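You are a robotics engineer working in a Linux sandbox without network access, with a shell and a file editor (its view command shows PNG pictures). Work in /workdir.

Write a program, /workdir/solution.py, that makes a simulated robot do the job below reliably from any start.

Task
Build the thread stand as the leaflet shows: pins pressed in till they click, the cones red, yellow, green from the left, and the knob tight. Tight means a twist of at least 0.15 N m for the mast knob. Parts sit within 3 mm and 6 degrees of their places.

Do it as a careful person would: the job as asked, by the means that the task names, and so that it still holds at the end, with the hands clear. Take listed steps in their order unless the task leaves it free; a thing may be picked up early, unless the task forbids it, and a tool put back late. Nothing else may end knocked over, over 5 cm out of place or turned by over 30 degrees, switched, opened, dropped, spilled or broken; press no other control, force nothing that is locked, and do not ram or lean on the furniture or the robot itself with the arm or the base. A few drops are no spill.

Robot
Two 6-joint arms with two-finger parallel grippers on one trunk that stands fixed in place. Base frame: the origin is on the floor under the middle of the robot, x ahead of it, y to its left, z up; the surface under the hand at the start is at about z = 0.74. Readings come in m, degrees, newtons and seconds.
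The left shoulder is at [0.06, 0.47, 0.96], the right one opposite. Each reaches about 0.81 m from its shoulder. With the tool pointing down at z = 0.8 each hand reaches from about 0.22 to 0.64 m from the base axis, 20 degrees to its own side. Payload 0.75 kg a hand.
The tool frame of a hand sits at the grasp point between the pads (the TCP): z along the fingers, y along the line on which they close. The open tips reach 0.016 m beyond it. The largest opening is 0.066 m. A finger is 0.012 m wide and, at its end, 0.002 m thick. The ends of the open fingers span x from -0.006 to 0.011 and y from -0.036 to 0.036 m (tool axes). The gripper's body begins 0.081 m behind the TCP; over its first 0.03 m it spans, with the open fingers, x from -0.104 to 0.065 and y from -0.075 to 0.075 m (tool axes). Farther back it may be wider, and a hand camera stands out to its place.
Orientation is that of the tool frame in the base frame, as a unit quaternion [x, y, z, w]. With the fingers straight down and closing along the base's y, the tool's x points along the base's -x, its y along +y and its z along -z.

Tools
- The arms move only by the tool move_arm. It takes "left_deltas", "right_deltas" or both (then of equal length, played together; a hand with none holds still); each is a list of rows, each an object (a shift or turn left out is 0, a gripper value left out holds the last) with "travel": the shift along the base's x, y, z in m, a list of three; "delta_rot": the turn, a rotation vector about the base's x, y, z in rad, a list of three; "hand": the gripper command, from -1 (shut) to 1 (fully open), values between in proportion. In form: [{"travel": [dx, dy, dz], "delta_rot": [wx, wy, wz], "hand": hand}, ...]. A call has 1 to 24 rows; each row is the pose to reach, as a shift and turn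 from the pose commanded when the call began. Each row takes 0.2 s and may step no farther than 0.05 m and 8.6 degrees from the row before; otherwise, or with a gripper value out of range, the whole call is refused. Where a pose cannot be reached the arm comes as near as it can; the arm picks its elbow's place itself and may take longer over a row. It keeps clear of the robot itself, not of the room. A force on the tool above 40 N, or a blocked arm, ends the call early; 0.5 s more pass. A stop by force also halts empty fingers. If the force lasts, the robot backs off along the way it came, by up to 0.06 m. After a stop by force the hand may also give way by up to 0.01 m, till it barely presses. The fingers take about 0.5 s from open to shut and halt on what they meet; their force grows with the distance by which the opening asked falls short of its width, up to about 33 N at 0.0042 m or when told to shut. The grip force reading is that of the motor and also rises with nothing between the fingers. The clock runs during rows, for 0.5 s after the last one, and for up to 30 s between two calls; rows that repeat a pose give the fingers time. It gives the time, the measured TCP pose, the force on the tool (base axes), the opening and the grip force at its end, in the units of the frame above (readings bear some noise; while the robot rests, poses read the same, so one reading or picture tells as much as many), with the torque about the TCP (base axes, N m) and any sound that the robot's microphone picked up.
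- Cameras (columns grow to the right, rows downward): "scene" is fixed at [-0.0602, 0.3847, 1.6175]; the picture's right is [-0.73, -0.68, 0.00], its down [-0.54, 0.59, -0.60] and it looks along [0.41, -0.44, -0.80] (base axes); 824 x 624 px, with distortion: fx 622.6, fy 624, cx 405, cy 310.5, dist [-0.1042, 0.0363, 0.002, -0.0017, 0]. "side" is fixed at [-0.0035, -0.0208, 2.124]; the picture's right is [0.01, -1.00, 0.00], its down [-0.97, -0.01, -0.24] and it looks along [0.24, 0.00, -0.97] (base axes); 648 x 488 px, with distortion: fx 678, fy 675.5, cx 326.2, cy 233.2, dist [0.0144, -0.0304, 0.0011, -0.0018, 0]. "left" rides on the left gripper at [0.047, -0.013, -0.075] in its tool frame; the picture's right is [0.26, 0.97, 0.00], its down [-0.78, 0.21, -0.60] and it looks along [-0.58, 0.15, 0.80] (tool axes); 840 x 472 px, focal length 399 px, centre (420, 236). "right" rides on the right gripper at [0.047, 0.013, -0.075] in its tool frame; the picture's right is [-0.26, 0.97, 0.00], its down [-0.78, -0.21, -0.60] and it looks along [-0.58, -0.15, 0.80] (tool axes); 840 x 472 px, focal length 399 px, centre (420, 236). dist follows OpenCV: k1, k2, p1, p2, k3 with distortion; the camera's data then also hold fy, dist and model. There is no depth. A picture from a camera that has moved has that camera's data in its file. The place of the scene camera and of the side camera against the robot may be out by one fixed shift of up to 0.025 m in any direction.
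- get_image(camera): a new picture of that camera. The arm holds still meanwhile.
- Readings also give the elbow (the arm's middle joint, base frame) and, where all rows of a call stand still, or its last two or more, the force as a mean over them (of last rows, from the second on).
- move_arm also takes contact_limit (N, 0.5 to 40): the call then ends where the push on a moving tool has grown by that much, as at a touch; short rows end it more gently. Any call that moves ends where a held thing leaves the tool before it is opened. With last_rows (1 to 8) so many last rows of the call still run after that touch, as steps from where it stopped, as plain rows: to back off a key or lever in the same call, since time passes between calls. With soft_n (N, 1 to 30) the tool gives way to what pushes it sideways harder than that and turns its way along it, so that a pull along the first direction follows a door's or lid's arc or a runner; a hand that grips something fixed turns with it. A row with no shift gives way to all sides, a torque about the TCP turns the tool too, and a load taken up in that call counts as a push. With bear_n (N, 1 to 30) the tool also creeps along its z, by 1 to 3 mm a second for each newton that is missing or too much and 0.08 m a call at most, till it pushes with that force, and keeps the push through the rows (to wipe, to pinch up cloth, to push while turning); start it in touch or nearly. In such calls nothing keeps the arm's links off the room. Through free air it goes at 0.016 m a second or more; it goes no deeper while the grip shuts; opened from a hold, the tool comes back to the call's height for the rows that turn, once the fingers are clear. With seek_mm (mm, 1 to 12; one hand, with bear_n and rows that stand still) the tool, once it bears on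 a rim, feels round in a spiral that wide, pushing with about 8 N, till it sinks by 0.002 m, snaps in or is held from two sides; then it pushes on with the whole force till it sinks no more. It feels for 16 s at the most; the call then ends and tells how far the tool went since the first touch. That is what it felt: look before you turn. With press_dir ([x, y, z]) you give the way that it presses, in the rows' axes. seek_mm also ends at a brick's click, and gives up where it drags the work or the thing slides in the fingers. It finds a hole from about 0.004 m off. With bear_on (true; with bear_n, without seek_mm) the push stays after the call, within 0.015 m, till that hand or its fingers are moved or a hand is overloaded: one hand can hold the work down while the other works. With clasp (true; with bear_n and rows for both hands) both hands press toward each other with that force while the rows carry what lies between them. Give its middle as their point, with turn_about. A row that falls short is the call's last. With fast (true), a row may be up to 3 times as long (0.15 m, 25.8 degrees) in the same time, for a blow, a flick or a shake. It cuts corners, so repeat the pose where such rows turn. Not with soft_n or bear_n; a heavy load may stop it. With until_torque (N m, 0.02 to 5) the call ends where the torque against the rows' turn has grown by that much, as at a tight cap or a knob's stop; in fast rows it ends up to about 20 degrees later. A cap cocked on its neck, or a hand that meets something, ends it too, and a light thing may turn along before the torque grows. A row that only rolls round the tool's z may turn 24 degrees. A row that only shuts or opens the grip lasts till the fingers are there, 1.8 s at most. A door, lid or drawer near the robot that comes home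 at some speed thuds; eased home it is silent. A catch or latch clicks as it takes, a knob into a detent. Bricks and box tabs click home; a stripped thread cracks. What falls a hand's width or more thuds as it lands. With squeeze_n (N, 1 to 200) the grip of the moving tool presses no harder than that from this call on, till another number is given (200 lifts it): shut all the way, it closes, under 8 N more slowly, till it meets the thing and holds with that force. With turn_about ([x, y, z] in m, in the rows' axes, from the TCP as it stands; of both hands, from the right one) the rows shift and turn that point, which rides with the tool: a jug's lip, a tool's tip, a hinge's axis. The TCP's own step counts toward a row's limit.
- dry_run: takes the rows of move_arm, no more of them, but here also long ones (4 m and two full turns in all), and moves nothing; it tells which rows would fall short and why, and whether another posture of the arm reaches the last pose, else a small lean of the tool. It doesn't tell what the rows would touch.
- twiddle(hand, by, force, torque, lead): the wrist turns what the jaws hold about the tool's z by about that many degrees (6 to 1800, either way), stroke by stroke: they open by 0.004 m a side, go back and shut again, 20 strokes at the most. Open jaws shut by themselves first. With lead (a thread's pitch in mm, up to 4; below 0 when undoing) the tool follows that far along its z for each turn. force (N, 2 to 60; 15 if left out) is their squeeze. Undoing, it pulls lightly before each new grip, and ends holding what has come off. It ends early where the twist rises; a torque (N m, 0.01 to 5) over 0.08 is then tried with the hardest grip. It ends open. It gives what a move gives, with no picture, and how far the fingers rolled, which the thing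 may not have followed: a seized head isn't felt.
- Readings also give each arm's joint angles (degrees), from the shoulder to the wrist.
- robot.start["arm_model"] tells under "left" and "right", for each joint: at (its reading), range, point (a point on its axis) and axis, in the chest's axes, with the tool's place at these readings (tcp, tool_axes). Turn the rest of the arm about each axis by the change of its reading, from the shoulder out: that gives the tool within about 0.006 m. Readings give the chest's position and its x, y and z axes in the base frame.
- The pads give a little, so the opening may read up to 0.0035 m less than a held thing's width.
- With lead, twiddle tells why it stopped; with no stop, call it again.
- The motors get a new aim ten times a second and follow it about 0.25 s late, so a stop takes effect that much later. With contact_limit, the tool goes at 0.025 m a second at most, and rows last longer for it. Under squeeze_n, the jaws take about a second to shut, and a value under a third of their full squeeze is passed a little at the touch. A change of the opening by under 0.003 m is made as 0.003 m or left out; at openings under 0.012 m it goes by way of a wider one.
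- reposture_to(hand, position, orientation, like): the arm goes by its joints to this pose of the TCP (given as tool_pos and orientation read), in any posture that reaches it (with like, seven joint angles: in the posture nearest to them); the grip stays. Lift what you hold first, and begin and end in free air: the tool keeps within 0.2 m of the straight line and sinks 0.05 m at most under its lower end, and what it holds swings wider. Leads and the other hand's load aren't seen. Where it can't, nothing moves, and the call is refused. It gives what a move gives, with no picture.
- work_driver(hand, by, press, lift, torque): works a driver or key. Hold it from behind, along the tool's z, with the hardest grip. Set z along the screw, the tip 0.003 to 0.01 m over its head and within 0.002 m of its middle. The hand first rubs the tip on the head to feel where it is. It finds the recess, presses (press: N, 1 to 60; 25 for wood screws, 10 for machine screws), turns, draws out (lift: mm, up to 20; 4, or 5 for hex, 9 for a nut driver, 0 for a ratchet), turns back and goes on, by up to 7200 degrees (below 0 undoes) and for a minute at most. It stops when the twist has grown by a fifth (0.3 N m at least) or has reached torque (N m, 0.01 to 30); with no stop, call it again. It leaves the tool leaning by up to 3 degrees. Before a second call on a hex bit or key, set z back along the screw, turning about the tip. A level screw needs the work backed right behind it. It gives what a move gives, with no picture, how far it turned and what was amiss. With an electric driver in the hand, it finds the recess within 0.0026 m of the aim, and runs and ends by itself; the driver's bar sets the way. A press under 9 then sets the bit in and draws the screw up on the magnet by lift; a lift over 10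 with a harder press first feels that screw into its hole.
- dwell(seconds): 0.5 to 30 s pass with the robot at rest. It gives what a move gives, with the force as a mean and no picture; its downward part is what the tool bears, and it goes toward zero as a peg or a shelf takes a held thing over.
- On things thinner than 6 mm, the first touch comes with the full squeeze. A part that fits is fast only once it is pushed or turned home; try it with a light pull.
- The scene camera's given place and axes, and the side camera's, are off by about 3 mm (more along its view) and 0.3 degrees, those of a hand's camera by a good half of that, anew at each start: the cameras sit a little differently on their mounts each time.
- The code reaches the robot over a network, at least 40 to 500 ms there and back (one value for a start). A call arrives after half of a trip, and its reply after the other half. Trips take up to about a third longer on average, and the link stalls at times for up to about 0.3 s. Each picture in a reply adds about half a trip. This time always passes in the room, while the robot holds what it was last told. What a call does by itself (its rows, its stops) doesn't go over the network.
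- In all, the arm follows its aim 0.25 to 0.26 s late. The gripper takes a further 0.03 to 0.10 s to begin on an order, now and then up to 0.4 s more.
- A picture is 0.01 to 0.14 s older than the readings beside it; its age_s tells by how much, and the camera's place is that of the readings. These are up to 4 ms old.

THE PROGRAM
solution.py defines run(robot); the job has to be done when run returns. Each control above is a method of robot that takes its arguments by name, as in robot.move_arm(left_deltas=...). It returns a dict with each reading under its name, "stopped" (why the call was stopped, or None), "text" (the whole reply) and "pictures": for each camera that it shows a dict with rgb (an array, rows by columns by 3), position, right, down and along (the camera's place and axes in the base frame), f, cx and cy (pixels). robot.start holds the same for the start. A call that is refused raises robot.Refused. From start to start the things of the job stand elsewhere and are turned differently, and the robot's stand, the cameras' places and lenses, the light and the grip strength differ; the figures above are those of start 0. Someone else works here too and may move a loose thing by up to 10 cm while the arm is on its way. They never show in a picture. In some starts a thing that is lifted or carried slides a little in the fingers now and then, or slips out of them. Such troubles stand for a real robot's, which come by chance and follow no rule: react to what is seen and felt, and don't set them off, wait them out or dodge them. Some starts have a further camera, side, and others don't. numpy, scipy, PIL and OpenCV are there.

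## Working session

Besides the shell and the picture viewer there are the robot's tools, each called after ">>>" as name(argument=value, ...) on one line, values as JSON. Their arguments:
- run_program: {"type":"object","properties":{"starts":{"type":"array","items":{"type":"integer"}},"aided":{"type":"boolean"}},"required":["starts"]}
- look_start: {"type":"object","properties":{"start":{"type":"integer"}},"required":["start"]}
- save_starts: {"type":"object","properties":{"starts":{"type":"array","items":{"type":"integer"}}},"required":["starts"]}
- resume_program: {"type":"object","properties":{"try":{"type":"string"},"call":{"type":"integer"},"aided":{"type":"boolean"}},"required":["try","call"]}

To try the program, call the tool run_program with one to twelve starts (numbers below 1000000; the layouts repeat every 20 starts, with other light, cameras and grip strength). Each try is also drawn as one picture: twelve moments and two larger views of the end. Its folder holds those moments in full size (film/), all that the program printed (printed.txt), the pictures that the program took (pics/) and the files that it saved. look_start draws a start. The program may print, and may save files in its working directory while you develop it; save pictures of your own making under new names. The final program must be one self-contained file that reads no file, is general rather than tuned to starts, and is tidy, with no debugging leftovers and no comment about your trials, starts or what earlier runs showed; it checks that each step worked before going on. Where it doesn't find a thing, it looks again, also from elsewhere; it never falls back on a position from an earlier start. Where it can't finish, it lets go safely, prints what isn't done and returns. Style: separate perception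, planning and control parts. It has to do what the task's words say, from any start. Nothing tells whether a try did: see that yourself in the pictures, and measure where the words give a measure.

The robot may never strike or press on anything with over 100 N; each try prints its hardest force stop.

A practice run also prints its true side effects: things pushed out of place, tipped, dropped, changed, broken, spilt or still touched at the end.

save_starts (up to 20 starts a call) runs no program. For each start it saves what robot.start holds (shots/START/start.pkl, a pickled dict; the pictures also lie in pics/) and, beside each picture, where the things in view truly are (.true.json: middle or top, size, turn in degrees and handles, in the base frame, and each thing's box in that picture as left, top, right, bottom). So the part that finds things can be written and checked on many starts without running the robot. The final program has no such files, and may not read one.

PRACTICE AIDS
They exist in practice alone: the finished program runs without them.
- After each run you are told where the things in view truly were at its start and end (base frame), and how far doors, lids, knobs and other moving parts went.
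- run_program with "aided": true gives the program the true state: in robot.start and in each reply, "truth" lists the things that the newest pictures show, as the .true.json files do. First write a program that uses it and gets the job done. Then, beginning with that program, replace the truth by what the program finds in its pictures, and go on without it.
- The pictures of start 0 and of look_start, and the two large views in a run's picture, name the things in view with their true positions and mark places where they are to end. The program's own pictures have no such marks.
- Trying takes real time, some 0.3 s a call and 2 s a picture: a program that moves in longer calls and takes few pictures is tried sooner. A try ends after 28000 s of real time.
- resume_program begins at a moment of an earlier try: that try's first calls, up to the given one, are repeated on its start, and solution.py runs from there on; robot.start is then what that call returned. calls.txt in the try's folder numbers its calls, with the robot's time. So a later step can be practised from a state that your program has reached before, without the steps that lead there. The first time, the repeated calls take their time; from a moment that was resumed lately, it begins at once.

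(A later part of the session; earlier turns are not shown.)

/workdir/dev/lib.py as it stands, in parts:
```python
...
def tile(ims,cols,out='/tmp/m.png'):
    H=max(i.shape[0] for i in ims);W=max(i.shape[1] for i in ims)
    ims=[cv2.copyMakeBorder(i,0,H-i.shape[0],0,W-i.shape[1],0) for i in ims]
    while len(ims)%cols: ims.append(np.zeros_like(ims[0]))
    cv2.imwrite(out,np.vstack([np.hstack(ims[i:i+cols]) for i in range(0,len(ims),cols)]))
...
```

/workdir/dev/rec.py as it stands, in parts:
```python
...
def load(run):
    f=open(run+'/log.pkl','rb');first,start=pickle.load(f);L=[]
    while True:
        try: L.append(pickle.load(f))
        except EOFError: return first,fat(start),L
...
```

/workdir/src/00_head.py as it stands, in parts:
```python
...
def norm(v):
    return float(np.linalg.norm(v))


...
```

```bash
cd /workdir; cat > dev/trace.py <<'E'
"""RUN lo hi NAME: calls with the truth of the thing nearest to a hand"""
import sys;sys.path.insert(0,'/workdir/dev')
import rec,numpy as np
run,lo,hi,name,hand=sys.argv[1],int(sys.argv[2]),int(sys.argv[3]),sys.argv[4],sys.argv[5]
first,start,L=rec.load('runs/'+run);last=start
for n,nm,a,r in L:
    if 'left_tool_pos' in r: last=r
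    if lo<=n<=hi:
        T=[t for t in r.get('truth',[]) if name in t['name']];p=np.array(last[hand+'_tool_pos'])
        t=min(T,key=lambda t:np.linalg.norm(t['centre']-p)) if T else {}
        rows=a.get('left_deltas') or a.get('right_deltas') or []
        print(n,nm[:4],('L' if 'left_deltas' in a else 'R' if 'right_deltas' in a else a.get('camera','')[:1]),len(rows),'%.1f'%last['time_s'],p,last[hand+'_width'],last[hand+'_joint angles'] if len(sys.argv)>6 else last[hand+'_wrist_force'],t.get('centre'),t.get('tilt'),t.get('yaw'),r.get('heard') or '',(r.get('stopped') or '')[:70])
E
python dev/trace.py 035_start13 531 545 "serger" left; python dev/trace.py 035_start14 502 516 "serger" left;  python dev/trace.py 035_start14 342 350 "holder" right; python - <<'E'
import sys;sys.path.insert(0,'/workdir/dev')
import rec,numpy as np
for run,nm in (('035_start14','cone holder'),('035_start6','square mast')):
    f,s,L=rec.load('/workdir/runs/'+run);seen=[];last=s
    for n,name,a,r in [(0,'',{},s)]+L:
        if 'left_tool_pos' in r: last=r
        for t in r.get('truth',[]):
            k=(t['centre'],t.get('yaw'))
            if t['name']==nm and k not in seen and (t['centre'][2]<.77):
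                seen.append(k);print(run,n,k,last['time_s'],last['left_tool_pos'],last['right_tool_pos'])
E
```

```text
531 move R 18 806.8 [0.4046 0.0636 0.9289] 0.066 [1.7, -1.3, -2.3] [0.402, 0.066, 0.817] 0 -90.0  
532 move L 2 807.8 [0.4047 0.0636 0.9292] 0.066 [1.4, -2.6, -3.5] [0.402, 0.066, 0.817] 0 -90.0  
533 move L 10 810.5 [0.5044 0.2945 0.9027] 0.066 [8.8, -3.3, -3.0] [0.52, 0.29, 0.801] 0 -90.0  
534 get_ l 0 810.5 [0.5044 0.2945 0.9027] 0.066 [8.8, -3.3, -3.0] [0.52, 0.29, 0.801] 0 -90.0  
535 move L 2 811.7 [0.5045 0.2949 0.9028] 0.0629 [9.6, -3.3, -2.2] [0.52, 0.29, 0.801] 0 -90.0  
536 move L 5 813.3 [0.5075 0.2926 0.8895] 0.0629 [-0.3, -1.4, 3.8] [0.52, 0.29, 0.801] 0 -90.0  
537 move L 7 815.3 [0.5169 0.2964 0.859 ] 0.0629 [-7.5, 2.7, 1.5] [0.52, 0.29, 0.801] 0 -90.0  
538 move L 6 817.1 [0.5187 0.292  0.8494] 0.0629 [-7.4, 3.8, 1.7] [0.52, 0.29, 0.801] 0 -90.0  
539 move L 2 818.1 [0.5194 0.2916 0.8464] 0.0629 [-7.7, 4.5, 2.2] [0.52, 0.29, 0.801] 0 -90.0  
540 move L 2 819.1 [0.5201 0.2912 0.8431] 0.0629 [-8.3, 3.4, 1.6] [0.52, 0.29, 0.801] 0 -90.0  
541 move L 2 820.1 [0.5212 0.2909 0.841 ] 0.0629 [-8.1, 2.9, 2.9] [0.52, 0.29, 0.801] 0 -90.0  
542 move L 2 821.9 [0.5225 0.2902 0.8418] 0.0422 [-4.5, 1.0, 1.1] [0.52, 0.29, 0.802] 1 -90.0  
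543 move L 8 824.1 [0.5217 0.2899 0.8697] 0.0422 [2.3, -0.7, -6.5] [0.52, 0.289, 0.829] 0 -90.0  
544 move L 19 826.6 [0.5036 0.234  0.9511] 0.0022 [1.1, 0.3, -0.4] [0.506, 0.29, 0.801] 0 -91.0  stopped in row 6 (left hand): the held thing left the tool; the comman
545 move L 2 827.6 [0.5036 0.2342 0.951 ] 0.0 [0.6, -0.2, 0.2] [0.506, 0.29, 0.801] 0 -91.0  
502 move R 16 794.3 [0.4111 0.1441 0.9131] 0.0658 [0.0, -0.2, 0.6] [0.409, 0.277, 0.801] 0 149.0  
503 move L 2 795.3 [0.4111 0.1441 0.913 ] 0.0658 [-1.5, 0.4, 0.4] [0.409, 0.277, 0.801] 0 149.0  
504 move L 24 800.8 [0.4121 0.2765 0.9057] 0.0658 [9.6, -3.6, -0.3] [0.409, 0.277, 0.801] 0 149.0  
505 move L 1 801.5 [0.4119 0.2765 0.906 ] 0.0658 [7.7, -4.6, -1.5] [0.409, 0.277, 0.801] 0 149.0  
506 get_ l 0 801.5 [0.4119 0.2765 0.906 ] 0.0658 [7.7, -4.6, -1.5] [0.409, 0.277, 0.801] 0 149.0  
507 move L 2 802.9 [0.4118 0.2764 0.9061] 0.0629 [5.5, -2.3, -2.8] [0.409, 0.277, 0.801] 0 149.0  
508 move L 5 804.5 [0.412  0.2779 0.8862] 0.0629 [1.6, -1.1, 3.5] [0.409, 0.277, 0.801] 0 149.0  
509 move L 7 806.5 [0.4129 0.2811 0.8578] 0.0629 [1.3, -0.8, 3.4] [0.409, 0.277, 0.801] 0 149.0  
510 move L 6 808.3 [0.4122 0.2785 0.8472] 0.0629 [0.6, 0.3, 3.1] [0.409, 0.277, 0.801] 0 149.0  
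511 move L 2 809.3 [0.4123 0.2782 0.8445] 0.0629 [-0.7, 0.4, 3.1] [0.409, 0.277, 0.801] 0 149.0  
512 move L 2 810.3 [0.4113 0.2777 0.8408] 0.0629 [-3.7, 2.3, 3.8] [0.409, 0.277, 0.801] 0 149.0  
513 move L 2 811.3 [0.4123 0.2772 0.8396] 0.0629 [-3.1, 1.7, 2.8] [0.409, 0.277, 0.801] 0 149.0  
514 move L 2 813.0 [0.4132 0.2782 0.8383] 0.0437 [-0.9, 0.5, 1.8] [0.41, 0.277, 0.802] 0 149.0  
515 move L 7 815.9 [0.4144 0.2781 0.8704] 0.0 [1.9, 0.2, -0.3] [0.41, 0.278, 0.801] 0 149.0  stopped in row 7 (left hand): the held thing left the tool; the comman
516 move L 2 816.9 [0.4144 0.2783 0.8704] 0.0 [1.4, -1.3, 0.8] [0.41, 0.278, 0.801] 0 149.0  
342 get_ r 0 532.9 [ 0.3839 -0.0555  0.9405] 0.0658 [-1.3, -0.3, 0.8] [0.329, -0.174, 0.764] 0 -179.0  
343 move L 12 538.9 [ 0.384  -0.0555  0.9403] 0.0658 [-0.4, -0.4, 0.4] [0.329, -0.174, 0.764] 0 -179.0  
344 move R 2 539.9 [ 0.384  -0.0555  0.9402] 0.0658 [-1.5, -0.8, 0.4] [0.329, -0.174, 0.764] 0 -179.0  
345 move R 23 545.1 [ 0.3127 -0.1606  0.8385] 0.0658 [4.4, 8.5, -3.8] [0.35, -0.096, 0.764] 0 -179.0  
346 get_ r 0 545.1 [ 0.3127 -0.1606  0.8385] 0.0658 [4.4, 8.5, -3.8] [0.35, -0.096, 0.764] 0 -179.0  
347 move L 2 547.3 [ 0.3126 -0.1609  0.8386] 0.0658 [4.3, 7.3, -4.6] [0.35, -0.096, 0.764] 0 -179.0  
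348 move R 2 548.3 [ 0.3126 -0.1609  0.8387] 0.0658 [4.1, 7.9, -3.8] [0.35, -0.096, 0.764] 0 -179.0  
349 move R 8 550.5 [ 0.2988 -0.1492  0.8843] 0.0658 [0.8, 1.7, -7.1] [0.35, -0.096, 0.764] 0 -179.0  
350 move L 2 551.5 [ 0.2989 -0.149   0.8846] 0.0658 [0.4, 0.1, -6.4] [0.35, -0.096, 0.764] 0 -179.0  
035_start14 0 ([0.345, -0.12, 0.764], -90.0) 0.0 [0.2759, 0.0854, 1.0719] [0.3326, -0.116, 0.9913]
035_start14 0 ([0.329, -0.174, 0.764], -179.0) 0.0 [0.2759, 0.0854, 1.0719] [0.3326, -0.116, 0.9913]
035_start14 0 ([0.373, -0.262, 0.764], -111.0) 0.0 [0.2759, 0.0854, 1.0719] [0.3326, -0.116, 0.9913]
035_start14 280 ([0.272, 0.017, 0.768], -75.0) 447.9 [0.2896, 0.4074, 1.1096] [0.2767, 0.0152, 0.7768]
035_start14 281 ([0.272, 0.016, 0.765], -75.0) 448.9 [0.2895, 0.4074, 1.1096] [0.2768, 0.0139, 0.7737]
035_start14 282 ([0.272, 0.017, 0.764], -75.0) 449.8 [0.2895, 0.4074, 1.1096] [0.2775, 0.0148, 0.7731]
035_start14 299 ([0.272, 0.016, 0.764], -75.0) 478.3 [0.279, 0.0192, 0.7731] [0.2901, -0.408, 1.1093]
035_start14 345 ([0.35, -0.096, 0.764], -179.0) 545.1 [0.2905, 0.4085, 1.1103] [0.3127, -0.1606, 0.8385]
035_start14 398 ([0.351, -0.096, 0.764], -179.0) 638.6 [0.2893, 0.407, 1.1138] [0.3529, -0.1, 0.7759]
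035_start14 459 ([0.373, -0.261, 0.764], -111.0) 729.5 [0.2888, 0.4083, 1.1098] [0.3772, -0.2625, 0.7763]
035_start6 0 ([0.48, -0.188, 0.766], -2.0) 0.0 [0.3232, 0.1416, 1.0388] [0.3234, -0.1415, 1.0572]
035_start6 56 ([0.48, -0.188, 0.766], 4.0) 130.3 [0.323, -0.1176, 0.8334] [0.2923, -0.4108, 1.1119]
035_start6 57 ([0.48, -0.188, 0.766], -8.0) 132.8 [0.3223, -0.1173, 0.8622] [0.2922, -0.4106, 1.1119]
035_start6 58 ([0.48, -0.188, 0.766], -7.0) 136.9 [0.4063, 0.1639, 0.8616] [0.2922, -0.4106, 1.1121]
035_start6 72 ([0.48, -0.188, 0.766], -11.0) 158.4 [0.4095, 0.1644, 0.8512] [0.419, 0.0111, 0.8477]
035_start6 73 ([0.48, -0.188, 0.766], -18.0) 159.7 [0.4095, 0.1646, 0.85] [0.419, 0.011, 0.848]
035_start6 74 ([0.48, -0.188, 0.766], -19.0) 160.9 [0.4095, 0.1647, 0.8496] [0.4191, 0.011, 0.8483]
035_start6 76 ([0.48, -0.188, 0.766], -21.0) 163.3 [0.4098, 0.1645, 0.8495] [0.4194, 0.0109, 0.8488]
035_start6 77 ([0.48, -0.188, 0.766], -20.0) 164.6 [0.4106, 0.1656, 0.8474] [0.4194, 0.0109, 0.8491]
035_start6 79 ([0.48, -0.188, 0.766], -22.0) 167.1 [0.4109, 0.1661, 0.847] [0.4193, 0.011, 0.8496]
035_start6 98 ([0.48, -0.188, 0.766], -15.0) 199.1 [0.4125, 0.1652, 0.8629] [0.2881, -0.4093, 1.1113]
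035_start6 106 ([0.48, -0.188, 0.766], -23.0) 209.1 [0.4092, 0.1636, 0.8623] [0.2878, -0.4094, 1.1112]
035_start6 108 ([0.48, -0.188, 0.766], -24.0) 211.6 [0.4098, 0.1643, 0.8616] [0.2877, -0.4094, 1.1112]
035_start6 109 ([0.48, -0.188, 0.766], -26.0) 212.8 [0.4094, 0.1648, 0.8578] [0.2877, -0.4094, 1.1112]
035_start6 128 ([0.48, -0.188, 0.766], 7.0) 250.7 [0.2889, 0.4089, 1.1109] [0.3226, -0.1806, 0.8355]
035_start6 129 ([0.48, -0.188, 0.766], -17.0) 253.1 [0.2888, 0.409, 1.1109] [0.3218, -0.1805, 0.8629]
035_start6 130 ([0.48, -0.188, 0.766], -16.0) 256.8 [0.2887, 0.4091, 1.1109] [0.3984, 0.0791, 0.8605]
035_start6 147 ([0.48, -0.188, 0.766], -5.0) 289.8 [0.4854, 0.2151, 0.8386] [0.4021, 0.083, 0.846]
035_start6 149 ([0.48, -0.188, 0.766], -4.0) 292.2 [0.4854, 0.215, 0.8384] [0.4013, 0.082, 0.8451]
035_start6 150 ([0.48, -0.188, 0.766], -3.0) 293.5 [0.4854, 0.215, 0.8383] [0.4004, 0.0803, 0.8429]
035_start6 152 ([0.48, -0.188, 0.766], -12.0) 295.9 [0.4852, 0.2151, 0.8381] [0.4017, 0.0829, 0.8431]
035_start6 153 ([0.48, -0.188, 0.766], -10.0) 297.2 [0.4852, 0.2151, 0.8381] [0.4024, 0.084, 0.8427]
035_start6 176 ([0.48, -0.188, 0.766], -13.0) 336.1 [0.4125, 0.0851, 0.8638] [0.2904, -0.4106, 1.1114]
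035_start6 179 ([0.48, -0.188, 0.766], -6.0) 339.9 [0.414, 0.0824, 0.8639] [0.2903, -0.4107, 1.1115]
035_start6 209 ([0.48, -0.188, 0.766], 20.0) 389.1 [0.291, 0.4113, 1.1065] [0.3213, -0.2382, 0.8336]
035_start6 210 ([0.48, -0.188, 0.766], -30.0) 391.5 [0.2909, 0.4114, 1.1065] [0.32, -0.2394, 0.8626]
035_start6 211 ([0.48, -0.188, 0.766], -29.0) 395.0 [0.2908, 0.4114, 1.1065] [0.4021, -0.0006, 0.8586]
035_start6 225 ([0.48, -0.188, 0.766], -9.0) 420.4 [0.468, 0.2071, 0.8601] [0.4036, -0.0003, 0.8446]
035_start6 226 ([0.48, -0.188, 0.766], -1.0) 421.6 [0.4681, 0.2071, 0.8601] [0.4036, -0.0004, 0.8437]
035_start6 227 ([0.48, -0.188, 0.766], 3.0) 422.8 [0.4681, 0.2071, 0.86] [0.4041, 0.0002, 0.8432]
035_start6 228 ([0.48, -0.188, 0.766], 5.0) 424.1 [0.4682, 0.2071, 0.86] [0.4047, 0.0014, 0.8429]
035_start6 229 ([0.48, -0.188, 0.766], 13.0) 425.4 [0.4683, 0.2069, 0.8599] [0.4047, 0.0015, 0.8407]
035_start6 230 ([0.48, -0.188, 0.766], -60.0) 426.6 [0.4683, 0.2069, 0.8598] [0.4048, 0.0016, 0.8407]
035_start6 231 ([0.48, -0.188, 0.766], -25.0) 428.0 [0.4684, 0.2069, 0.8598] [0.4052, 0.0007, 0.8394]
035_start6 247 ([0.48, -0.188, 0.766], 11.0) 455.9 [0.2865, 0.4082, 1.1118] [0.4082, 0.0059, 0.8632]
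035_start6 249 ([0.48, -0.188, 0.766], 14.0) 458.3 [0.2864, 0.4082, 1.1117] [0.4049, 0.0016, 0.8633]
035_start6 250 ([0.48, -0.188, 0.766], 15.0) 459.5 [0.2863, 0.4082, 1.1117] [0.4058, 0.0026, 0.863]
035_start6 251 ([0.48, -0.188, 0.766], 17.0) 460.8 [0.2862, 0.4082, 1.1117] [0.4047, 0.0009, 0.8623]
035_start6 252 ([0.48, -0.188, 0.766], 16.0) 462.1 [0.2862, 0.4082, 1.1117] [0.4048, 0.0011, 0.8622]
035_start6 254 ([0.48, -0.188, 0.766], 19.0) 464.6 [0.286, 0.4082, 1.1115] [0.4048, 0.0019, 0.8584]
035_start6 280 ([0.48, -0.188, 0.766], 2.0) 516.8 [0.2914, 0.4068, 1.1083] [0.2909, 0.0103, 0.7761]
035_start6 319 ([0.48, -0.188, 0.766], -37.0) 584.9 [0.4097, 0.1636, 0.8592] [0.4226, -0.0561, 0.953]
035_start6 320 ([0.48, -0.188, 0.766], -41.0) 586.1 [0.4094, 0.1634, 0.8536] [0.4227, -0.0561, 0.9531]
035_start6 322 ([0.48, -0.188, 0.766], -27.0) 588.7 [0.4093, 0.1631, 0.8452] [0.423, -0.0565, 0.9534]
035_start6 326 ([0.48, -0.188, 0.766], -40.0) 593.7 [0.4094, 0.1634, 0.8285] [0.423, -0.0563, 0.9538]
035_start6 328 ([0.48, -0.188, 0.766], -28.0) 596.1 [0.4089, 0.1632, 0.818] [0.423, -0.0563, 0.954]
035_start6 329 ([0.48, -0.188, 0.766], -53.0) 597.4 [0.4092, 0.1633, 0.8132] [0.423, -0.0563, 0.9541]
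035_start6 330 ([0.48, -0.188, 0.766], -70.0) 598.6 [0.4093, 0.1629, 0.8096] [0.423, -0.0563, 0.9541]
035_start6 331 ([0.48, -0.188, 0.766], -52.0) 599.9 [0.4095, 0.1628, 0.8048] [0.4231, -0.0563, 0.9542]
035_start6 332 ([0.48, -0.188, 0.766], -66.0) 601.1 [0.4095, 0.1624, 0.8016] [0.4231, -0.0563, 0.9543]
035_start6 333 ([0.48, -0.188, 0.766], -65.0) 602.4 [0.4096, 0.163, 0.795] [0.4231, -0.0563, 0.9543]
035_start6 334 ([0.48, -0.188, 0.766], -51.0) 603.7 [0.4097, 0.1631, 0.7929] [0.4231, -0.0563, 0.9544]
035_start6 335 ([0.48, -0.188, 0.766], -106.0) 604.9 [0.4096, 0.1631, 0.7928] [0.4231, -0.0563, 0.9544]
035_start6 357 ([0.48, -0.188, 0.766], 0.0) 646.9 [0.2885, 0.4092, 1.1105] [0.2908, 0.0094, 0.7798]
035_start6 436 ([0.48, -0.188, 0.766], -31.0) 775.0 [0.4166, 0.0847, 0.8681] [0.4916, -0.1227, 0.94]
035_start6 470 ([0.48, -0.188, 0.766], -34.0) 821.3 [0.418, 0.0837, 0.8683] [0.4915, -0.1226, 0.9394]
035_start6 479 ([0.48, -0.188, 0.766], -14.0) 834.0 [0.4154, 0.0828, 0.8685] [0.4915, -0.1226, 0.9394]
035_start6 592 ([0.48, -0.188, 0.766], -32.0) 1000.2 [0.4142, 0.0828, 0.8942] [0.4899, -0.1264, 0.9419]
```

```bash
cd /workdir; grep -n "STEP 4" -A12 runs/035_start6/dbg.txt | grep -c . ; python dev/trace.py 035_start6 378 425 "holder" left j | cut -c1-170; grep -A45 "^STEP 4" runs/035_start6/dbg.txt | grep -A14 "peck \[0. 0" | head -24
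```

```text
13
378 move R 2 686.1 [0.4175 0.0874 0.8825] 0.0365 [45.9, 40.9, 0.0, 61.8, 2.8, 80.3, -2.5] [0.411, 0.086, 0.87] 4 136.0  
379 move R 16 690.6 [0.4174 0.087  0.8824] 0.0365 [45.9, 41.0, 0.0, 61.8, 2.8, 80.3, -2.5] [0.411, 0.086, 0.87] 4 136.0  
380 get_ r 0 690.6 [0.4174 0.087  0.8824] 0.0365 [45.9, 41.0, 0.0, 61.8, 2.8, 80.3, -2.5] [0.411, 0.086, 0.87] 4 136.0  
381 move R 22 696.9 [0.4175 0.0866 0.882 ] 0.0365 [46.0, 41.0, 0.0, 61.7, 2.8, 80.2, -2.5] [0.411, 0.085, 0.869] 4 136.0  
382 get_ r 0 696.9 [0.4175 0.0866 0.882 ] 0.0365 [46.0, 41.0, 0.0, 61.7, 2.8, 80.2, -2.5] [0.411, 0.085, 0.869] 4 136.0  
383 get_ l 0 696.9 [0.4175 0.0866 0.882 ] 0.0365 [46.0, 41.0, 0.0, 61.7, 2.8, 80.2, -2.5] [0.411, 0.085, 0.869] 4 136.0  
384 move L 5 703.3 [0.4159 0.0888 0.8882] 0.0365 [45.8, 40.1, 0.0, 62.1, 3.2, 80.8, -3.2] [0.409, 0.087, 0.876] 5 135.0  
385 move L 5 705.1 [0.4175 0.084  0.8812] 0.0365 [46.2, 40.7, 0.0, 62.5, 2.8, 78.8, -2.4] [0.411, 0.083, 0.869] 4 136.0  
386 move L 2 706.4 [0.4161 0.0852 0.8786] 0.0365 [46.2, 40.7, 0.0, 63.0, 2.8, 78.7, -2.4] [0.409, 0.084, 0.866] 4 136.0  
387 move L 2 707.6 [0.4164 0.0847 0.8772] 0.0365 [46.2, 40.8, 0.0, 63.0, 2.8, 78.5, -2.4] [0.41, 0.084, 0.865] 4 136.0  
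388 move L 2 708.8 [0.4152 0.0864 0.8718] 0.0365 [46.2, 40.8, 0.0, 64.0, 2.8, 77.6, -2.4] [0.408, 0.085, 0.86] 4 136.0  
389 move L 6 710.8 [0.4171 0.0864 0.8928] 0.0365 [45.8, 39.8, 0.0, 61.8, 3.3, 80.6, -2.5] [0.411, 0.085, 0.881] 5 136.0  
390 move L 6 712.8 [0.4162 0.0866 0.8794] 0.0365 [45.9, 40.5, 0.0, 63.2, 3.3, 78.8, -2.9] [0.41, 0.085, 0.867] 5 136.0  
391 move L 2 714.0 [0.416  0.0867 0.8768] 0.0365 [45.9, 40.7, 0.0, 63.2, 3.3, 78.7, -2.9] [0.409, 0.086, 0.864] 5 136.0  
392 move L 2 715.3 [0.4161 0.0861 0.8732] 0.0365 [46.0, 41.1, 0.0, 63.2, 3.3, 78.4, -2.9] [0.409, 0.085, 0.861] 5 136.0  
393 move L 2 716.6 [0.4155 0.0854 0.8711] 0.0365 [46.0, 41.3, 0.0, 63.2, 3.3, 78.3, -2.9] [0.409, 0.084, 0.859] 5 136.0  
394 move L 2 717.8 [0.4157 0.0844 0.8699] 0.0365 [46.1, 41.5, 0.0, 63.2, 3.3, 77.9, -2.8] [0.409, 0.083, 0.857] 5 136.0  
395 move L 2 719.0 [0.4165 0.0848 0.8695] 0.0365 [46.0, 41.5, 0.0, 63.2, 3.3, 77.9, -2.9] [0.41, 0.084, 0.857] 5 136.0  
396 move L 2 720.4 [0.4161 0.0849 0.8683] 0.0365 [46.0, 41.5, 0.0, 63.5, 3.3, 77.5, -2.8] [0.41, 0.084, 0.856] 5 136.0  
397 move L 2 721.6 [0.4161 0.0841 0.8684] 0.0365 [46.1, 41.5, 0.0, 63.5, 3.3, 77.4, -2.8] [0.409, 0.083, 0.856] 5 136.0  
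398 move L 2 722.8 [0.4161 0.0831 0.8682] 0.0365 [46.2, 41.5, 0.0, 63.5, 3.3, 77.2, -2.7] [0.409, 0.082, 0.856] 5 136.0  
399 move L 2 724.0 [0.4147 0.0812 0.8686] 0.0365 [46.4, 41.5, 0.0, 63.4, 3.3, 77.3, -2.4] [0.408, 0.08, 0.856] 5 136.0  
400 move L 6 726.1 [0.418  0.0866 0.8943] 0.0365 [45.7, 39.6, 0.0, 61.9, 3.2, 80.4, -2.9] [0.412, 0.085, 0.882] 5 136.0  
401 move L 6 728.1 [0.4157 0.0863 0.8788] 0.0365 [46.1, 40.6, 0.0, 63.1, 2.8, 78.9, -2.5] [0.409, 0.085, 0.866] 4 136.0  
402 move L 2 729.3 [0.4144 0.087  0.876 ] 0.0365 [46.2, 40.6, 0.0, 63.6, 2.8, 78.6, -2.5] [0.408, 0.086, 0.864] 4 136.0  
403 move L 2 730.6 [0.4157 0.085  0.8764] 0.0365 [46.2, 41.2, 0.0, 62.5, 2.8, 79.1, -2.4] [0.409, 0.084, 0.864] 4 136.0  
404 move L 2 731.8 [0.4158 0.0848 0.8726] 0.0365 [46.2, 41.7, 0.0, 62.3, 2.8, 79.1, -2.4] [0.409, 0.084, 0.86] 5 136.0  
405 move L 2 733.1 [0.4155 0.0845 0.8726] 0.0365 [46.3, 41.7, 0.0, 62.3, 2.8, 79.1, -2.4] [0.409, 0.083, 0.86] 5 136.0  
406 move L 2 734.4 [0.4155 0.0845 0.8725] 0.0365 [46.3, 41.7, 0.0, 62.3, 2.8, 79.1, -2.4] [0.409, 0.084, 0.86] 5 136.0  
407 move L 2 735.6 [0.4154 0.0846 0.8721] 0.0365 [46.3, 41.7, 0.0, 62.4, 2.8, 79.0, -2.4] [0.409, 0.084, 0.86] 5 136.0  
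408 move L 2 736.8 [0.4158 0.085  0.872 ] 0.0365 [46.2, 41.7, 0.0, 62.4, 2.8, 79.0, -2.4] [0.409, 0.084, 0.859] 5 136.0  
409 move L 2 738.0 [0.4151 0.0858 0.8704] 0.0365 [46.2, 41.7, 0.0, 62.7, 2.8, 78.9, -2.4] [0.408, 0.085, 0.858] 5 136.0  
410 move L 2 739.3 [0.4147 0.0853 0.8702] 0.0365 [46.3, 41.7, 0.0, 62.8, 2.8, 78.8, -2.4] [0.408, 0.084, 0.858] 5 136.0  
411 move L 2 740.6 [0.4151 0.0846 0.869 ] 0.0365 [46.3, 41.8, 0.0, 62.8, 2.8, 78.5, -2.4] [0.409, 0.084, 0.856] 5 136.0  
412 move L 2 741.8 [0.4153 0.0846 0.8685] 0.0365 [46.3, 41.9, 0.0, 62.7, 2.8, 78.5, -2.4] [0.409, 0.084, 0.856] 5 136.0  
413 move L 2 743.2 [0.4161 0.0836 0.8683] 0.0365 [46.3, 42.0, 0.0, 62.6, 2.8, 78.2, -2.4] [0.409, 0.083, 0.856] 4 136.0  
414 move L 2 744.4 [0.4163 0.0833 0.8683] 0.0365 [46.3, 42.0, 0.0, 62.6, 2.8, 78.2, -2.4] [0.41, 0.082, 0.856] 4 136.0  
415 move L 2 745.6 [0.4166 0.0832 0.8698] 0.0365 [46.3, 42.0, 0.0, 62.2, 2.8, 78.7, -2.4] [0.41, 0.082, 0.857] 5 136.0  
416 move L 6 747.6 [0.4188 0.0865 0.8917] 0.0365 [45.7, 40.1, 0.0, 61.4, 3.3, 80.7, -2.8] [0.412, 0.085, 0.879] 5 136.0  
417 move L 6 749.7 [0.4155 0.0863 0.8803] 0.0365 [46.1, 40.6, 0.0, 62.8, 2.9, 79.3, -2.3] [0.409, 0.085, 0.868] 5 136.0  
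418 move L 2 751.0 [0.4155 0.0844 0.8775] 0.0365 [46.2, 41.2, 0.0, 62.3, 2.9, 79.4, -2.1] [0.409, 0.083, 0.865] 5 136.0  
419 move L 2 752.2 [0.4155 0.0842 0.8727] 0.0365 [46.3, 41.7, 0.0, 62.2, 2.9, 79.3, -2.1] [0.408, 0.083, 0.86] 5 136.0  
420 move L 2 753.4 [0.4165 0.0848 0.8723] 0.0365 [46.1, 41.8, 0.0, 62.2, 2.9, 79.1, -2.2] [0.41, 0.084, 0.86] 5 136.0  
421 move L 2 754.6 [0.4165 0.0847 0.8704] 0.0365 [46.1, 42.0, 0.0, 62.2, 2.9, 79.0, -2.2] [0.41, 0.084, 0.858] 5 136.0  
422 move L 2 755.8 [0.4162 0.0829 0.8688] 0.0365 [46.3, 42.3, 0.0, 61.8, 2.9, 79.0, -2.1] [0.409, 0.082, 0.856] 5 136.0  
423 move L 2 757.1 [0.4163 0.0828 0.8687] 0.0365 [46.3, 42.4, 0.0, 61.8, 2.9, 79.0, -2.1] [0.41, 0.082, 0.856] 5 136.0  
424 move L 2 758.3 [0.4162 0.0826 0.8682] 0.0365 [46.3, 42.4, 0.0, 61.9, 2.9, 78.8, -2.1] [0.41, 0.082, 0.856] 5 136.0  
425 move L 2 759.5 [0.4168 0.082  0.8683] 0.0365 [46.3, 42.3, 0.0, 62.0, 2.9, 78.5, -2.1] [0.41, 0.081, 0.856] 5 136.0  
    peck [0. 0. 0.] [ 5.06  4.15 78.53] 1.9
      lower 0.0 [ 5.41  3.   77.25] 2.7 ([0.409, 0.083, 0.857], 5, 136.0)
      lower 0.0 [ 6.16  3.48 76.92] 3.0 ([0.41, 0.084, 0.857], 5, 136.0)
      lower 1.2 [ 5.88  3.51 75.67] 5.7 ([0.41, 0.084, 0.856], 5, 136.0)
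      lower 0.0 [ 5.88  2.69 75.78] 6.1 ([0.409, 0.083, 0.856], 5, 136.0)
      lower 1.5 [ 5.92  1.65 75.61] 7.6 ([0.409, 0.082, 0.856], 5, 136.0)
    peck [-0.44  0.41  0.  ] [ 5.85  3.28 79.84] 1.1
      lower 0.0 [ 5.51  2.96 79.83] 0.1 ([0.409, 0.083, 0.86], 5, 136.0)
      lower 1.4 [ 5.51  2.97 79.74] 0.0 ([0.409, 0.084, 0.86], 5, 136.0)
      lower 2.8 [ 5.42  3.07 79.33] 1.5 ([0.409, 0.084, 0.86], 5, 136.0)
      lower 4.1 [ 5.84  3.49 79.24] 0.2 ([0.409, 0.084, 0.859], 5, 136.0)
      lower 5.3 [ 5.04  4.38 77.65] 2.8 ([0.408, 0.085, 0.858], 5, 136.0)
      lower 0.0 [ 4.62  3.88 77.43] 2.6 ([0.408, 0.084, 0.858], 5, 136.0)
      lower 1.3 [ 5.12  3.16 76.26] 3.3 ([0.409, 0.084, 0.856], 5, 136.0)
      lower 0.0 [ 5.33  3.13 75.75] 3.2 ([0.409, 0.084, 0.856], 5, 136.0)
```

```bash
cd /workdir; python - <<'E'
import cv2,sys
sys.path.insert(0,'dev');from lib import tile
import numpy as np
ims=[cv2.imread(f'runs/035_start6/s0{n}.jpg') for n in (22,23,25)]
tile(ims,1)
E
```

```text
(no output)
```

View /tmp/m.png

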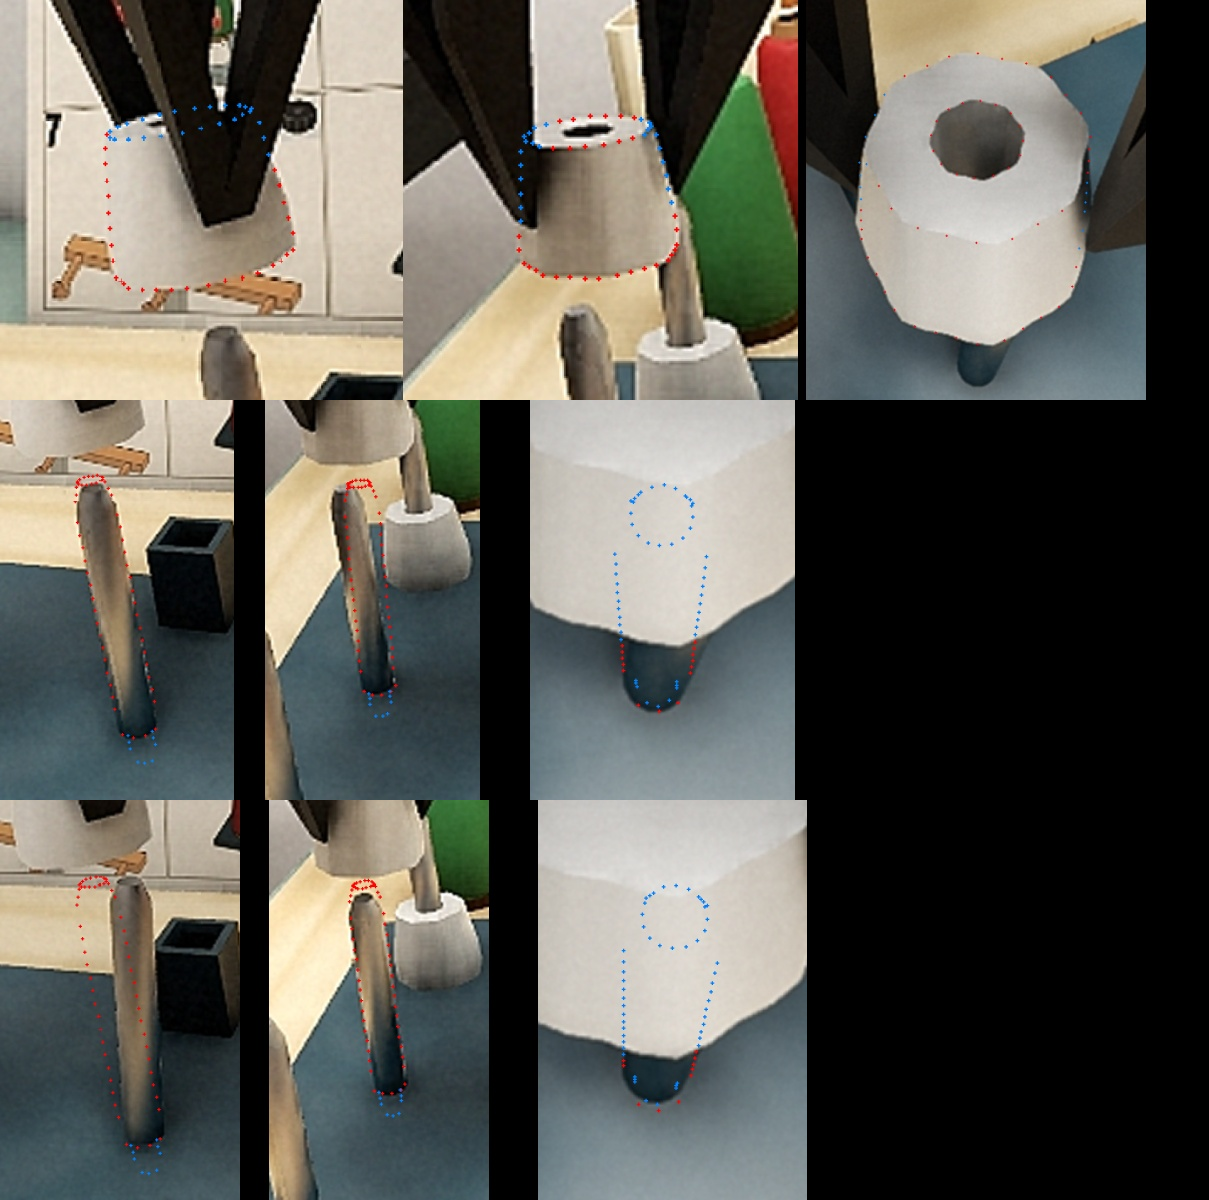

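```bash
cd /workdir; cat > dev/hist.py <<'E'
"""RUN NAME x y: changes of the thing nearest to a place"""
import sys;sys.path.insert(0,'/workdir/dev')
import rec,numpy as np
run,name,p=sys.argv[1],sys.argv[2],np.array([float(sys.argv[3]),float(sys.argv[4])]);lo,hi=(int(sys.argv[5]),int(sys.argv[6])) if len(sys.argv)>5 else (0,9999)
first,start,L=rec.load('runs/'+run);old=None
for n,nm,a,r in L:
    T=[t for t in r.get('truth',[]) if name in t['name'] and np.linalg.norm(t['centre'][:2]-p)<.03]
    k=T and (T[0]['centre'],T[0].get('tilt'))
    if lo<=n<=hi and (k and k!=old or r.get('heard')): print(n,k,r.get('heard') or '',r.get('left_wrist_force'),r.get('right_wrist_force'))
    old=k or old
E
python dev/hist.py 035_start6 "pin" .402 .08 130 450; sed -n '/^STEP 1 /,/^STEP 2 /p' runs/035_start6/dbg.txt | cut -c1-150
```

```text
130 ([0.4, 0.079, 0.82], 0)  [2.0, -0.4, 1.6] [-9.8, -13.9, -0.3]
134 ([0.401, 0.08, 0.82], 0)  [-6.6, 4.9, -4.0] [-5.0, -7.1, 0.1]
138 ([0.4, 0.082, 0.83], 2)  [-6.8, 1.7, 2.2] [-9.9, -15.6, -0.8]
139 ([0.402, 0.084, 0.82], 2)  [-5.5, 2.0, 2.0] [0.8, 0.8, 4.1]
140 ([0.403, 0.08, 0.816], 2)  [-5.5, 2.2, 3.0] [4.6, 6.6, 1.8]
141 ([0.403, 0.082, 0.815], 2)  [-5.9, 0.5, 2.4] [-3.0, -4.3, 2.4]
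142 ([0.402, 0.08, 0.811], 2)  [-5.6, 1.6, 1.8] [3.9, 6.7, 1.9]
143 ([0.402, 0.081, 0.808], 1)  [-4.1, 2.2, 2.2] [-9.7, -14.1, 1.4]
144 ([0.403, 0.081, 0.807], 1)  [-4.9, 2.7, 1.7] [6.6, 8.8, 3.5]
145 ([0.403, 0.082, 0.806], 2)  [-3.6, 1.0, 1.6] [-1.7, -1.7, 3.8]
146 ([0.403, 0.082, 0.806], 3)  [-2.9, 1.2, 1.3] [8.2, 13.3, 4.2]
147 ([0.403, 0.081, 0.806], 2)  [-3.5, 1.8, 1.9] [10.5, 18.0, 2.9]
149 ([0.403, 0.081, 0.805], 1)  [-3.5, 1.0, 1.1] [9.5, 14.5, 7.3]
150 ([0.402, 0.08, 0.803], 0)  [-3.3, 1.0, 1.1] [7.7, 12.8, 8.3]
152 ([0.403, 0.081, 0.803], 2)  [-2.8, 1.1, 1.4] [-10.4, -16.9, 2.0]
153 ([0.403, 0.082, 0.803], 3)  [-2.3, 2.2, 1.8] [-0.2, -2.3, 7.1]
155 ([0.404, 0.083, 0.803], 5)  [-2.4, -0.4, 1.3] [6.7, 9.4, 2.2]
177 ([0.404, 0.083, 0.803], 4)  [-7.5, 9.3, 2.0] [2.1, 0.7, 0.3]
178 ([0.404, 0.082, 0.803], 4)  [-7.4, 9.2, 3.8] [2.0, 0.6, 0.8]
179 ([0.405, 0.082, 0.803], 4)  [-6.8, 8.8, 4.1] [1.8, 0.8, -0.3]
181 ([0.403, 0.08, 0.803], 2)  [-6.5, 8.9, 4.6] [1.7, 1.3, 0.8]
182 ([0.403, 0.079, 0.803], 2)  [-3.3, 2.8, 9.0] [2.3, 0.1, 0.9]
183 ([0.402, 0.077, 0.803], 4)  [2.8, -2.7, 13.8] [2.4, 0.7, 0.2]
184 ([0.402, 0.078, 0.802], 3)  [6.1, -8.2, 14.4] [1.2, -0.5, 0.4]
185 ([0.404, 0.08, 0.802], 3)  [4.0, -4.1, 14.4] [1.6, -0.2, -0.7]
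187 ([0.404, 0.08, 0.802], 2)  [5.5, -5.4, 18.1] [1.6, -0.2, 0.8]
188 ([0.402, 0.077, 0.802], 4)  [4.9, -5.4, 19.1] [1.5, 0.9, 1.4]
189 ([0.401, 0.077, 0.801], 4)  [3.4, -6.5, 19.8] [0.6, 0.9, 0.2]
190 ([0.405, 0.082, 0.798], 5) snap [3.5, -3.6, 15.4] [1.8, 0.4, 0.4]
213 ([0.404, 0.082, 0.798], 4)  [0.0, -0.3, 3.6] [-6.6, -9.2, 0.9]
215 ([0.404, 0.081, 0.798], 4)  [-8.4, 2.0, 3.0] [-4.2, -7.2, 0.1]
216 ([0.404, 0.081, 0.798], 3)  None None
223 ([0.403, 0.081, 0.798], 3)  [-3.5, 1.9, 1.8] [-2.6, -3.4, 1.0]
225 ([0.403, 0.081, 0.798], 2)  [-3.5, 1.0, 2.1] [-7.0, -10.1, 1.4]
254 ([0.403, 0.081, 0.798], 2) snap [2.2, -0.7, 1.0] [5.5, 6.3, 13.5]
274 ([0.403, 0.081, 0.798], 1)  [-0.3, -0.3, 0.8] [2.6, 3.0, -5.5]
326 ([0.403, 0.08, 0.798], 1)  [0.5, -0.1, 3.8] [1.2, 1.7, -0.8]
397 ([0.402, 0.08, 0.798], 1)  [-2.3, 2.3, 6.1] [-2.6, -1.1, 0.7]
398 ([0.402, 0.079, 0.798], 1)  [0.1, 1.6, 7.6] [-3.0, -1.5, 1.3]
413 ([0.403, 0.079, 0.798], 2)  [-7.4, 8.1, 5.5] [-3.0, -0.7, 0.9]
414 ([0.403, 0.078, 0.798], 3)  [-3.7, 4.0, 8.4] [-1.0, -1.1, 0.0]
426 ([0.403, 0.078, 0.798], 4)  [7.9, -8.3, 9.2] [-1.1, -0.1, 0.0]
435 ([0.403, 0.077, 0.798], 4)  [6.9, -6.4, 7.1] [-0.7, -0.7, 0.9]
445 ([0.404, 0.077, 0.798], 5)  [-2.1, 2.6, 5.6] [-0.2, -1.1, -0.9]
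448 ([0.403, 0.077, 0.798], 5)  [2.4, -1.8, -4.6] [-0.5, -0.9, 0.4]
STEP 1 pin 116 224.7
  fetch pin right 0.91 0.77 [57.84 54.   49.08  1.56 54.09 -4.03]
   sight pin 0.79 54 [ 0.07  0.36 -0.22  0.01  0.06 -0.  ] [1] s005
   width 0.0105 hold err [ 0.6   0.45  1.71  0.23  0.34 -0.08]
   sight pin 0.72 133 [ 1.14  1.25  0.58  2.18 -1.01  0.  ] [1, 1, 1] s006
    peck [0. 0. 0.] [-0.63 -0.24 13.75] 1.9
      lower 0.0 [-0.4  -0.49 10.33] 1.4 ([0.402, 0.081, 0.808], 1, -135.0)
      lower 0.0 [-0.15 -0.24  9.12] 3.5 ([0.403, 0.081, 0.807], 1, -135.0)
      lower 0.0 [1.11 1.57 9.09] 3.8 ([0.403, 0.082, 0.806], 2, -134.0)
      lower 0.8 [1.13 1.74 8.53] 4.2 ([0.403, 0.082, 0.806], 3, -134.0)
      lower 1.4 [0.87 1.4  8.54] 2.9 ([0.403, 0.081, 0.806], 2, -134.0)
      lower 2.3 [0.91 1.46 8.41] 4.5 ([0.403, 0.081, 0.806], 2, -134.0)
      lower 3.2 [-0.02  0.24  7.65] 7.3 ([0.403, 0.081, 0.805], 1, -134.0)
      lower 6.1 [-1.05 -1.98  5.44] 8.3 ([0.402, 0.08, 0.803], 0, -133.0)
      lower 0.0 [-1.7  -3.41  5.46] 3.1 ([0.402, 0.08, 0.803], 0, -133.0)
      lower 0.5 [-0.85 -1.44  5.79] 2.0 ([0.403, 0.081, 0.803], 2, -133.0)
      lower 1.1 [0.12 0.13 5.37] 7.1 ([0.403, 0.082, 0.803], 3, -133.0)
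      lower 1.6 [0.42 0.88 5.24] 6.6 ([0.403, 0.082, 0.803], 3, -133.0)
   sight pin 0.79 111 [-0.04  0.14  1.58 -3.2   1.93 -0.  ] [1, 1] s007
   press_home left [48.45 43.46 60.87 -2.29 81.08 -1.65]
      lower 0.0 [-0.86  0.51  1.32] 0.3 
      lower 0.0 [0.47 0.61 0.12] 1.9 
      lower 0.0 [ 0.77  0.32 -0.05] 2.0 
      lower 1.3 [ 0.93 -0.86 -0.2 ] 2.0 
      lower 2.7 [ 1.41 -1.24 -0.21] 3.8 
      lower 4.3 [ 2.47 -2.57  0.09] 4.1 
      lower 5.5 [ 2.55 -2.65  0.1 ] 7.2 
      press [ 0.24  1.19 -0.25] 4.6 [] [([0.403, 0.08, 0.803], 2)]
      press [ 0.02  0.29 -0.23] 9.0 [] [([0.403, 0.079, 0.803], 2)]
      press [-2.05 -3.86 -0.92] 13.8 [] [([0.402, 0.077, 0.803], 4)]
      press [-3.21 -2.89 -1.23] 14.4 [] [([0.402, 0.078, 0.802], 3)]
      press [ 1.66  1.15 -1.25] 14.4 [] [([0.404, 0.08, 0.802], 3)]
      press [ 2.28  1.67 -1.1 ] 16.5 [] [([0.404, 0.08, 0.802], 3)]
      press [ 0.78  1.17 -1.27] 18.1 [] [([0.404, 0.08, 0.802], 2)]
      press [-2.95 -3.74 -1.71] 19.1 [] [([0.402, 0.077, 0.802], 4)]
      press [-4.51 -3.76 -1.87] 19.8 [] [([0.401, 0.077, 0.801], 4)]
      press [ 3.9   5.9  -5.08] 15.4 ['snap'] [([0.405, 0.082, 0.798], 5)]
   sight pin 0.77 107 [ 0.37 -0.33 -5.66  0.24  2.05 -0.12] [1, 1] s008
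STEP 2 pin 197 365.3
```

```bash
cd /workdir; python - <<'E'
import cv2,sys
sys.path.insert(0,'dev');from lib import tile
import numpy as np
ims=[cv2.imread(f) for f in ('runs/035_start14/s051.jpg','runs/035_start14/s054.jpg','runs/035_start5/s047.jpg')]
tile(ims,1)
E
grep -h "sight knob" runs/035_start{3,4,13}/dbg.txt; grep -h "stroke [12]\|arc" runs/035_start{3,4,13,14}/dbg.txt | cut -c1-170; grep -h "sight" runs/035_start*/dbg.txt | awk '{n=$2; for(i=3;i<=4;i++) if($i ~ /^0\./){v=$i;break}; c[n]++; s[n]+=v; if(v<0.6) l[n]=l[n]" "v} END{for(k in c) print k,c[k],s[k]/c[k],l[k]}'
```

```text
   sight knob 0.51 57 [-0.29 -0.11  0.05  0.07  0.01 -0.  ] [0] s047
   sight knob 0.57 92 [-0.54  0.58  0.5  -0.14  0.59  0.01] [0, 1, 0] s048
   sight knob 0.71 114 [ 0.34  0.36  1.08 -0.69  0.08 -0.  ] [0, 1] s052
   sight knob 0.48 57 [-0.25 -0.43 -0.01  0.01 -0.    0.  ] [0] s048
   sight knob 0.45 66 [-0.12 -0.17  0.45  0.57  0.96 -0.02] [0, 0, 0] s049
   sight knob 0.48 67 [-0.29 -0.39  0.4   0.05  1.61 -0.01] [0, 0, 0] s050
   sight knob 0.72 115 [ 0.04 -0.71  1.03 -0.13 -0.97  0.  ] [0, 1] s054
   sight knob 0.66 55 [-0.21  0.34 -0.06  0.04  0.09 -0.  ] [0] s047
   sight knob 0.6 55 [ 0.14  0.01 -0.36  0.71 -0.05  0.  ] [1] s048
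   sight knob 0.59 52 [ 0.65  0.16 -0.16 -0.1  -0.07 -0.  ] [1] s049
   sight knob 0.57 86 [ 0.16 -0.23  0.37 -0.42  0.69 -0.  ] [0, 1, 0] s050
   sight knob 0.74 109 [ 0.49  2.33  1.2  -0.63  0.63  0.  ] [1, 0] s054
   arc 80.0 -70.0 7.0097460823868865
    stroke 1 0.8 [-0.38, -0.11, -0.06] [-0.32  1.    0.12] ([0.416, 0.031, 0.967], 0, -58.0) ([0.387, 0.029, 0.955], 0, -86.0)
    stroke 2 0.3 [0.08, 0.13, 0.01] [ 0.8  -0.31 -0.31] ([0.415, 0.03, 0.967], 0, -64.0) ([0.386, 0.029, 0.954], 0, -88.0)
   arc 75.0 -80.0 7.392596871222179
    stroke 1 1.4 [-0.05, 0.08, -0.03] [0.64 0.12 2.03] ([0.466, 0.081, 0.967], 0, 117.0) ([0.437, 0.083, 0.955], 0, -93.0)
    stroke 2 0.9 [-0.2, -0.01, 0.0] [1.67 0.23 0.4 ] ([0.465, 0.081, 0.967], 0, 108.0) ([0.437, 0.083, 0.955], 0, -94.0)
   arc 35.0 -80.0 7.180221629151134
    stroke 1 1.1 [0.21, -0.36, -0.09] [-1.69  0.36  0.73] ([0.464, -0.02, 0.967], 0, -6.0) ([0.435, -0.02, 0.954], 0, -88.0)
    stroke 2 0.8 [0.38, -0.14, -0.02] [-1.46 -0.87  0.58] ([0.463, -0.02, 0.967], 1, -12.0) ([0.434, -0.02, 0.954], 1, -89.0)
   arc 80.0 -80.0 7.100973444778197
    stroke 1 0.9 [0.14, 0.25, -0.01] [-1.55  2.01  1.28] ([0.414, 0.082, 0.967], 1, -161.0) ([0.386, 0.084, 0.954], 1, -92.0)
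    stroke 2 0.4 [-0.06, -0.08, -0.02] [ 0.86  0.94 -0.56] ([0.415, 0.081, 0.967], 0, -169.0) ([0.386, 0.084, 0.954], 0, -94.0)
red 16 0.833125 
yellow 16 0.8425 
thread 24 0.792917  0.59
pin 112 0.768929  0.53 0.59
knob 28 0.590357  0.59 0.57 0.44 0.46 0.46 0.51 0.57 0.48 0.45 0.48 0.59 0.57 0.57 0.51
mast 37 0.724865  0.57 0.38 0.57 0.55 0.39
holder 70 0.737429  0.16
green 17 0.838235 
```

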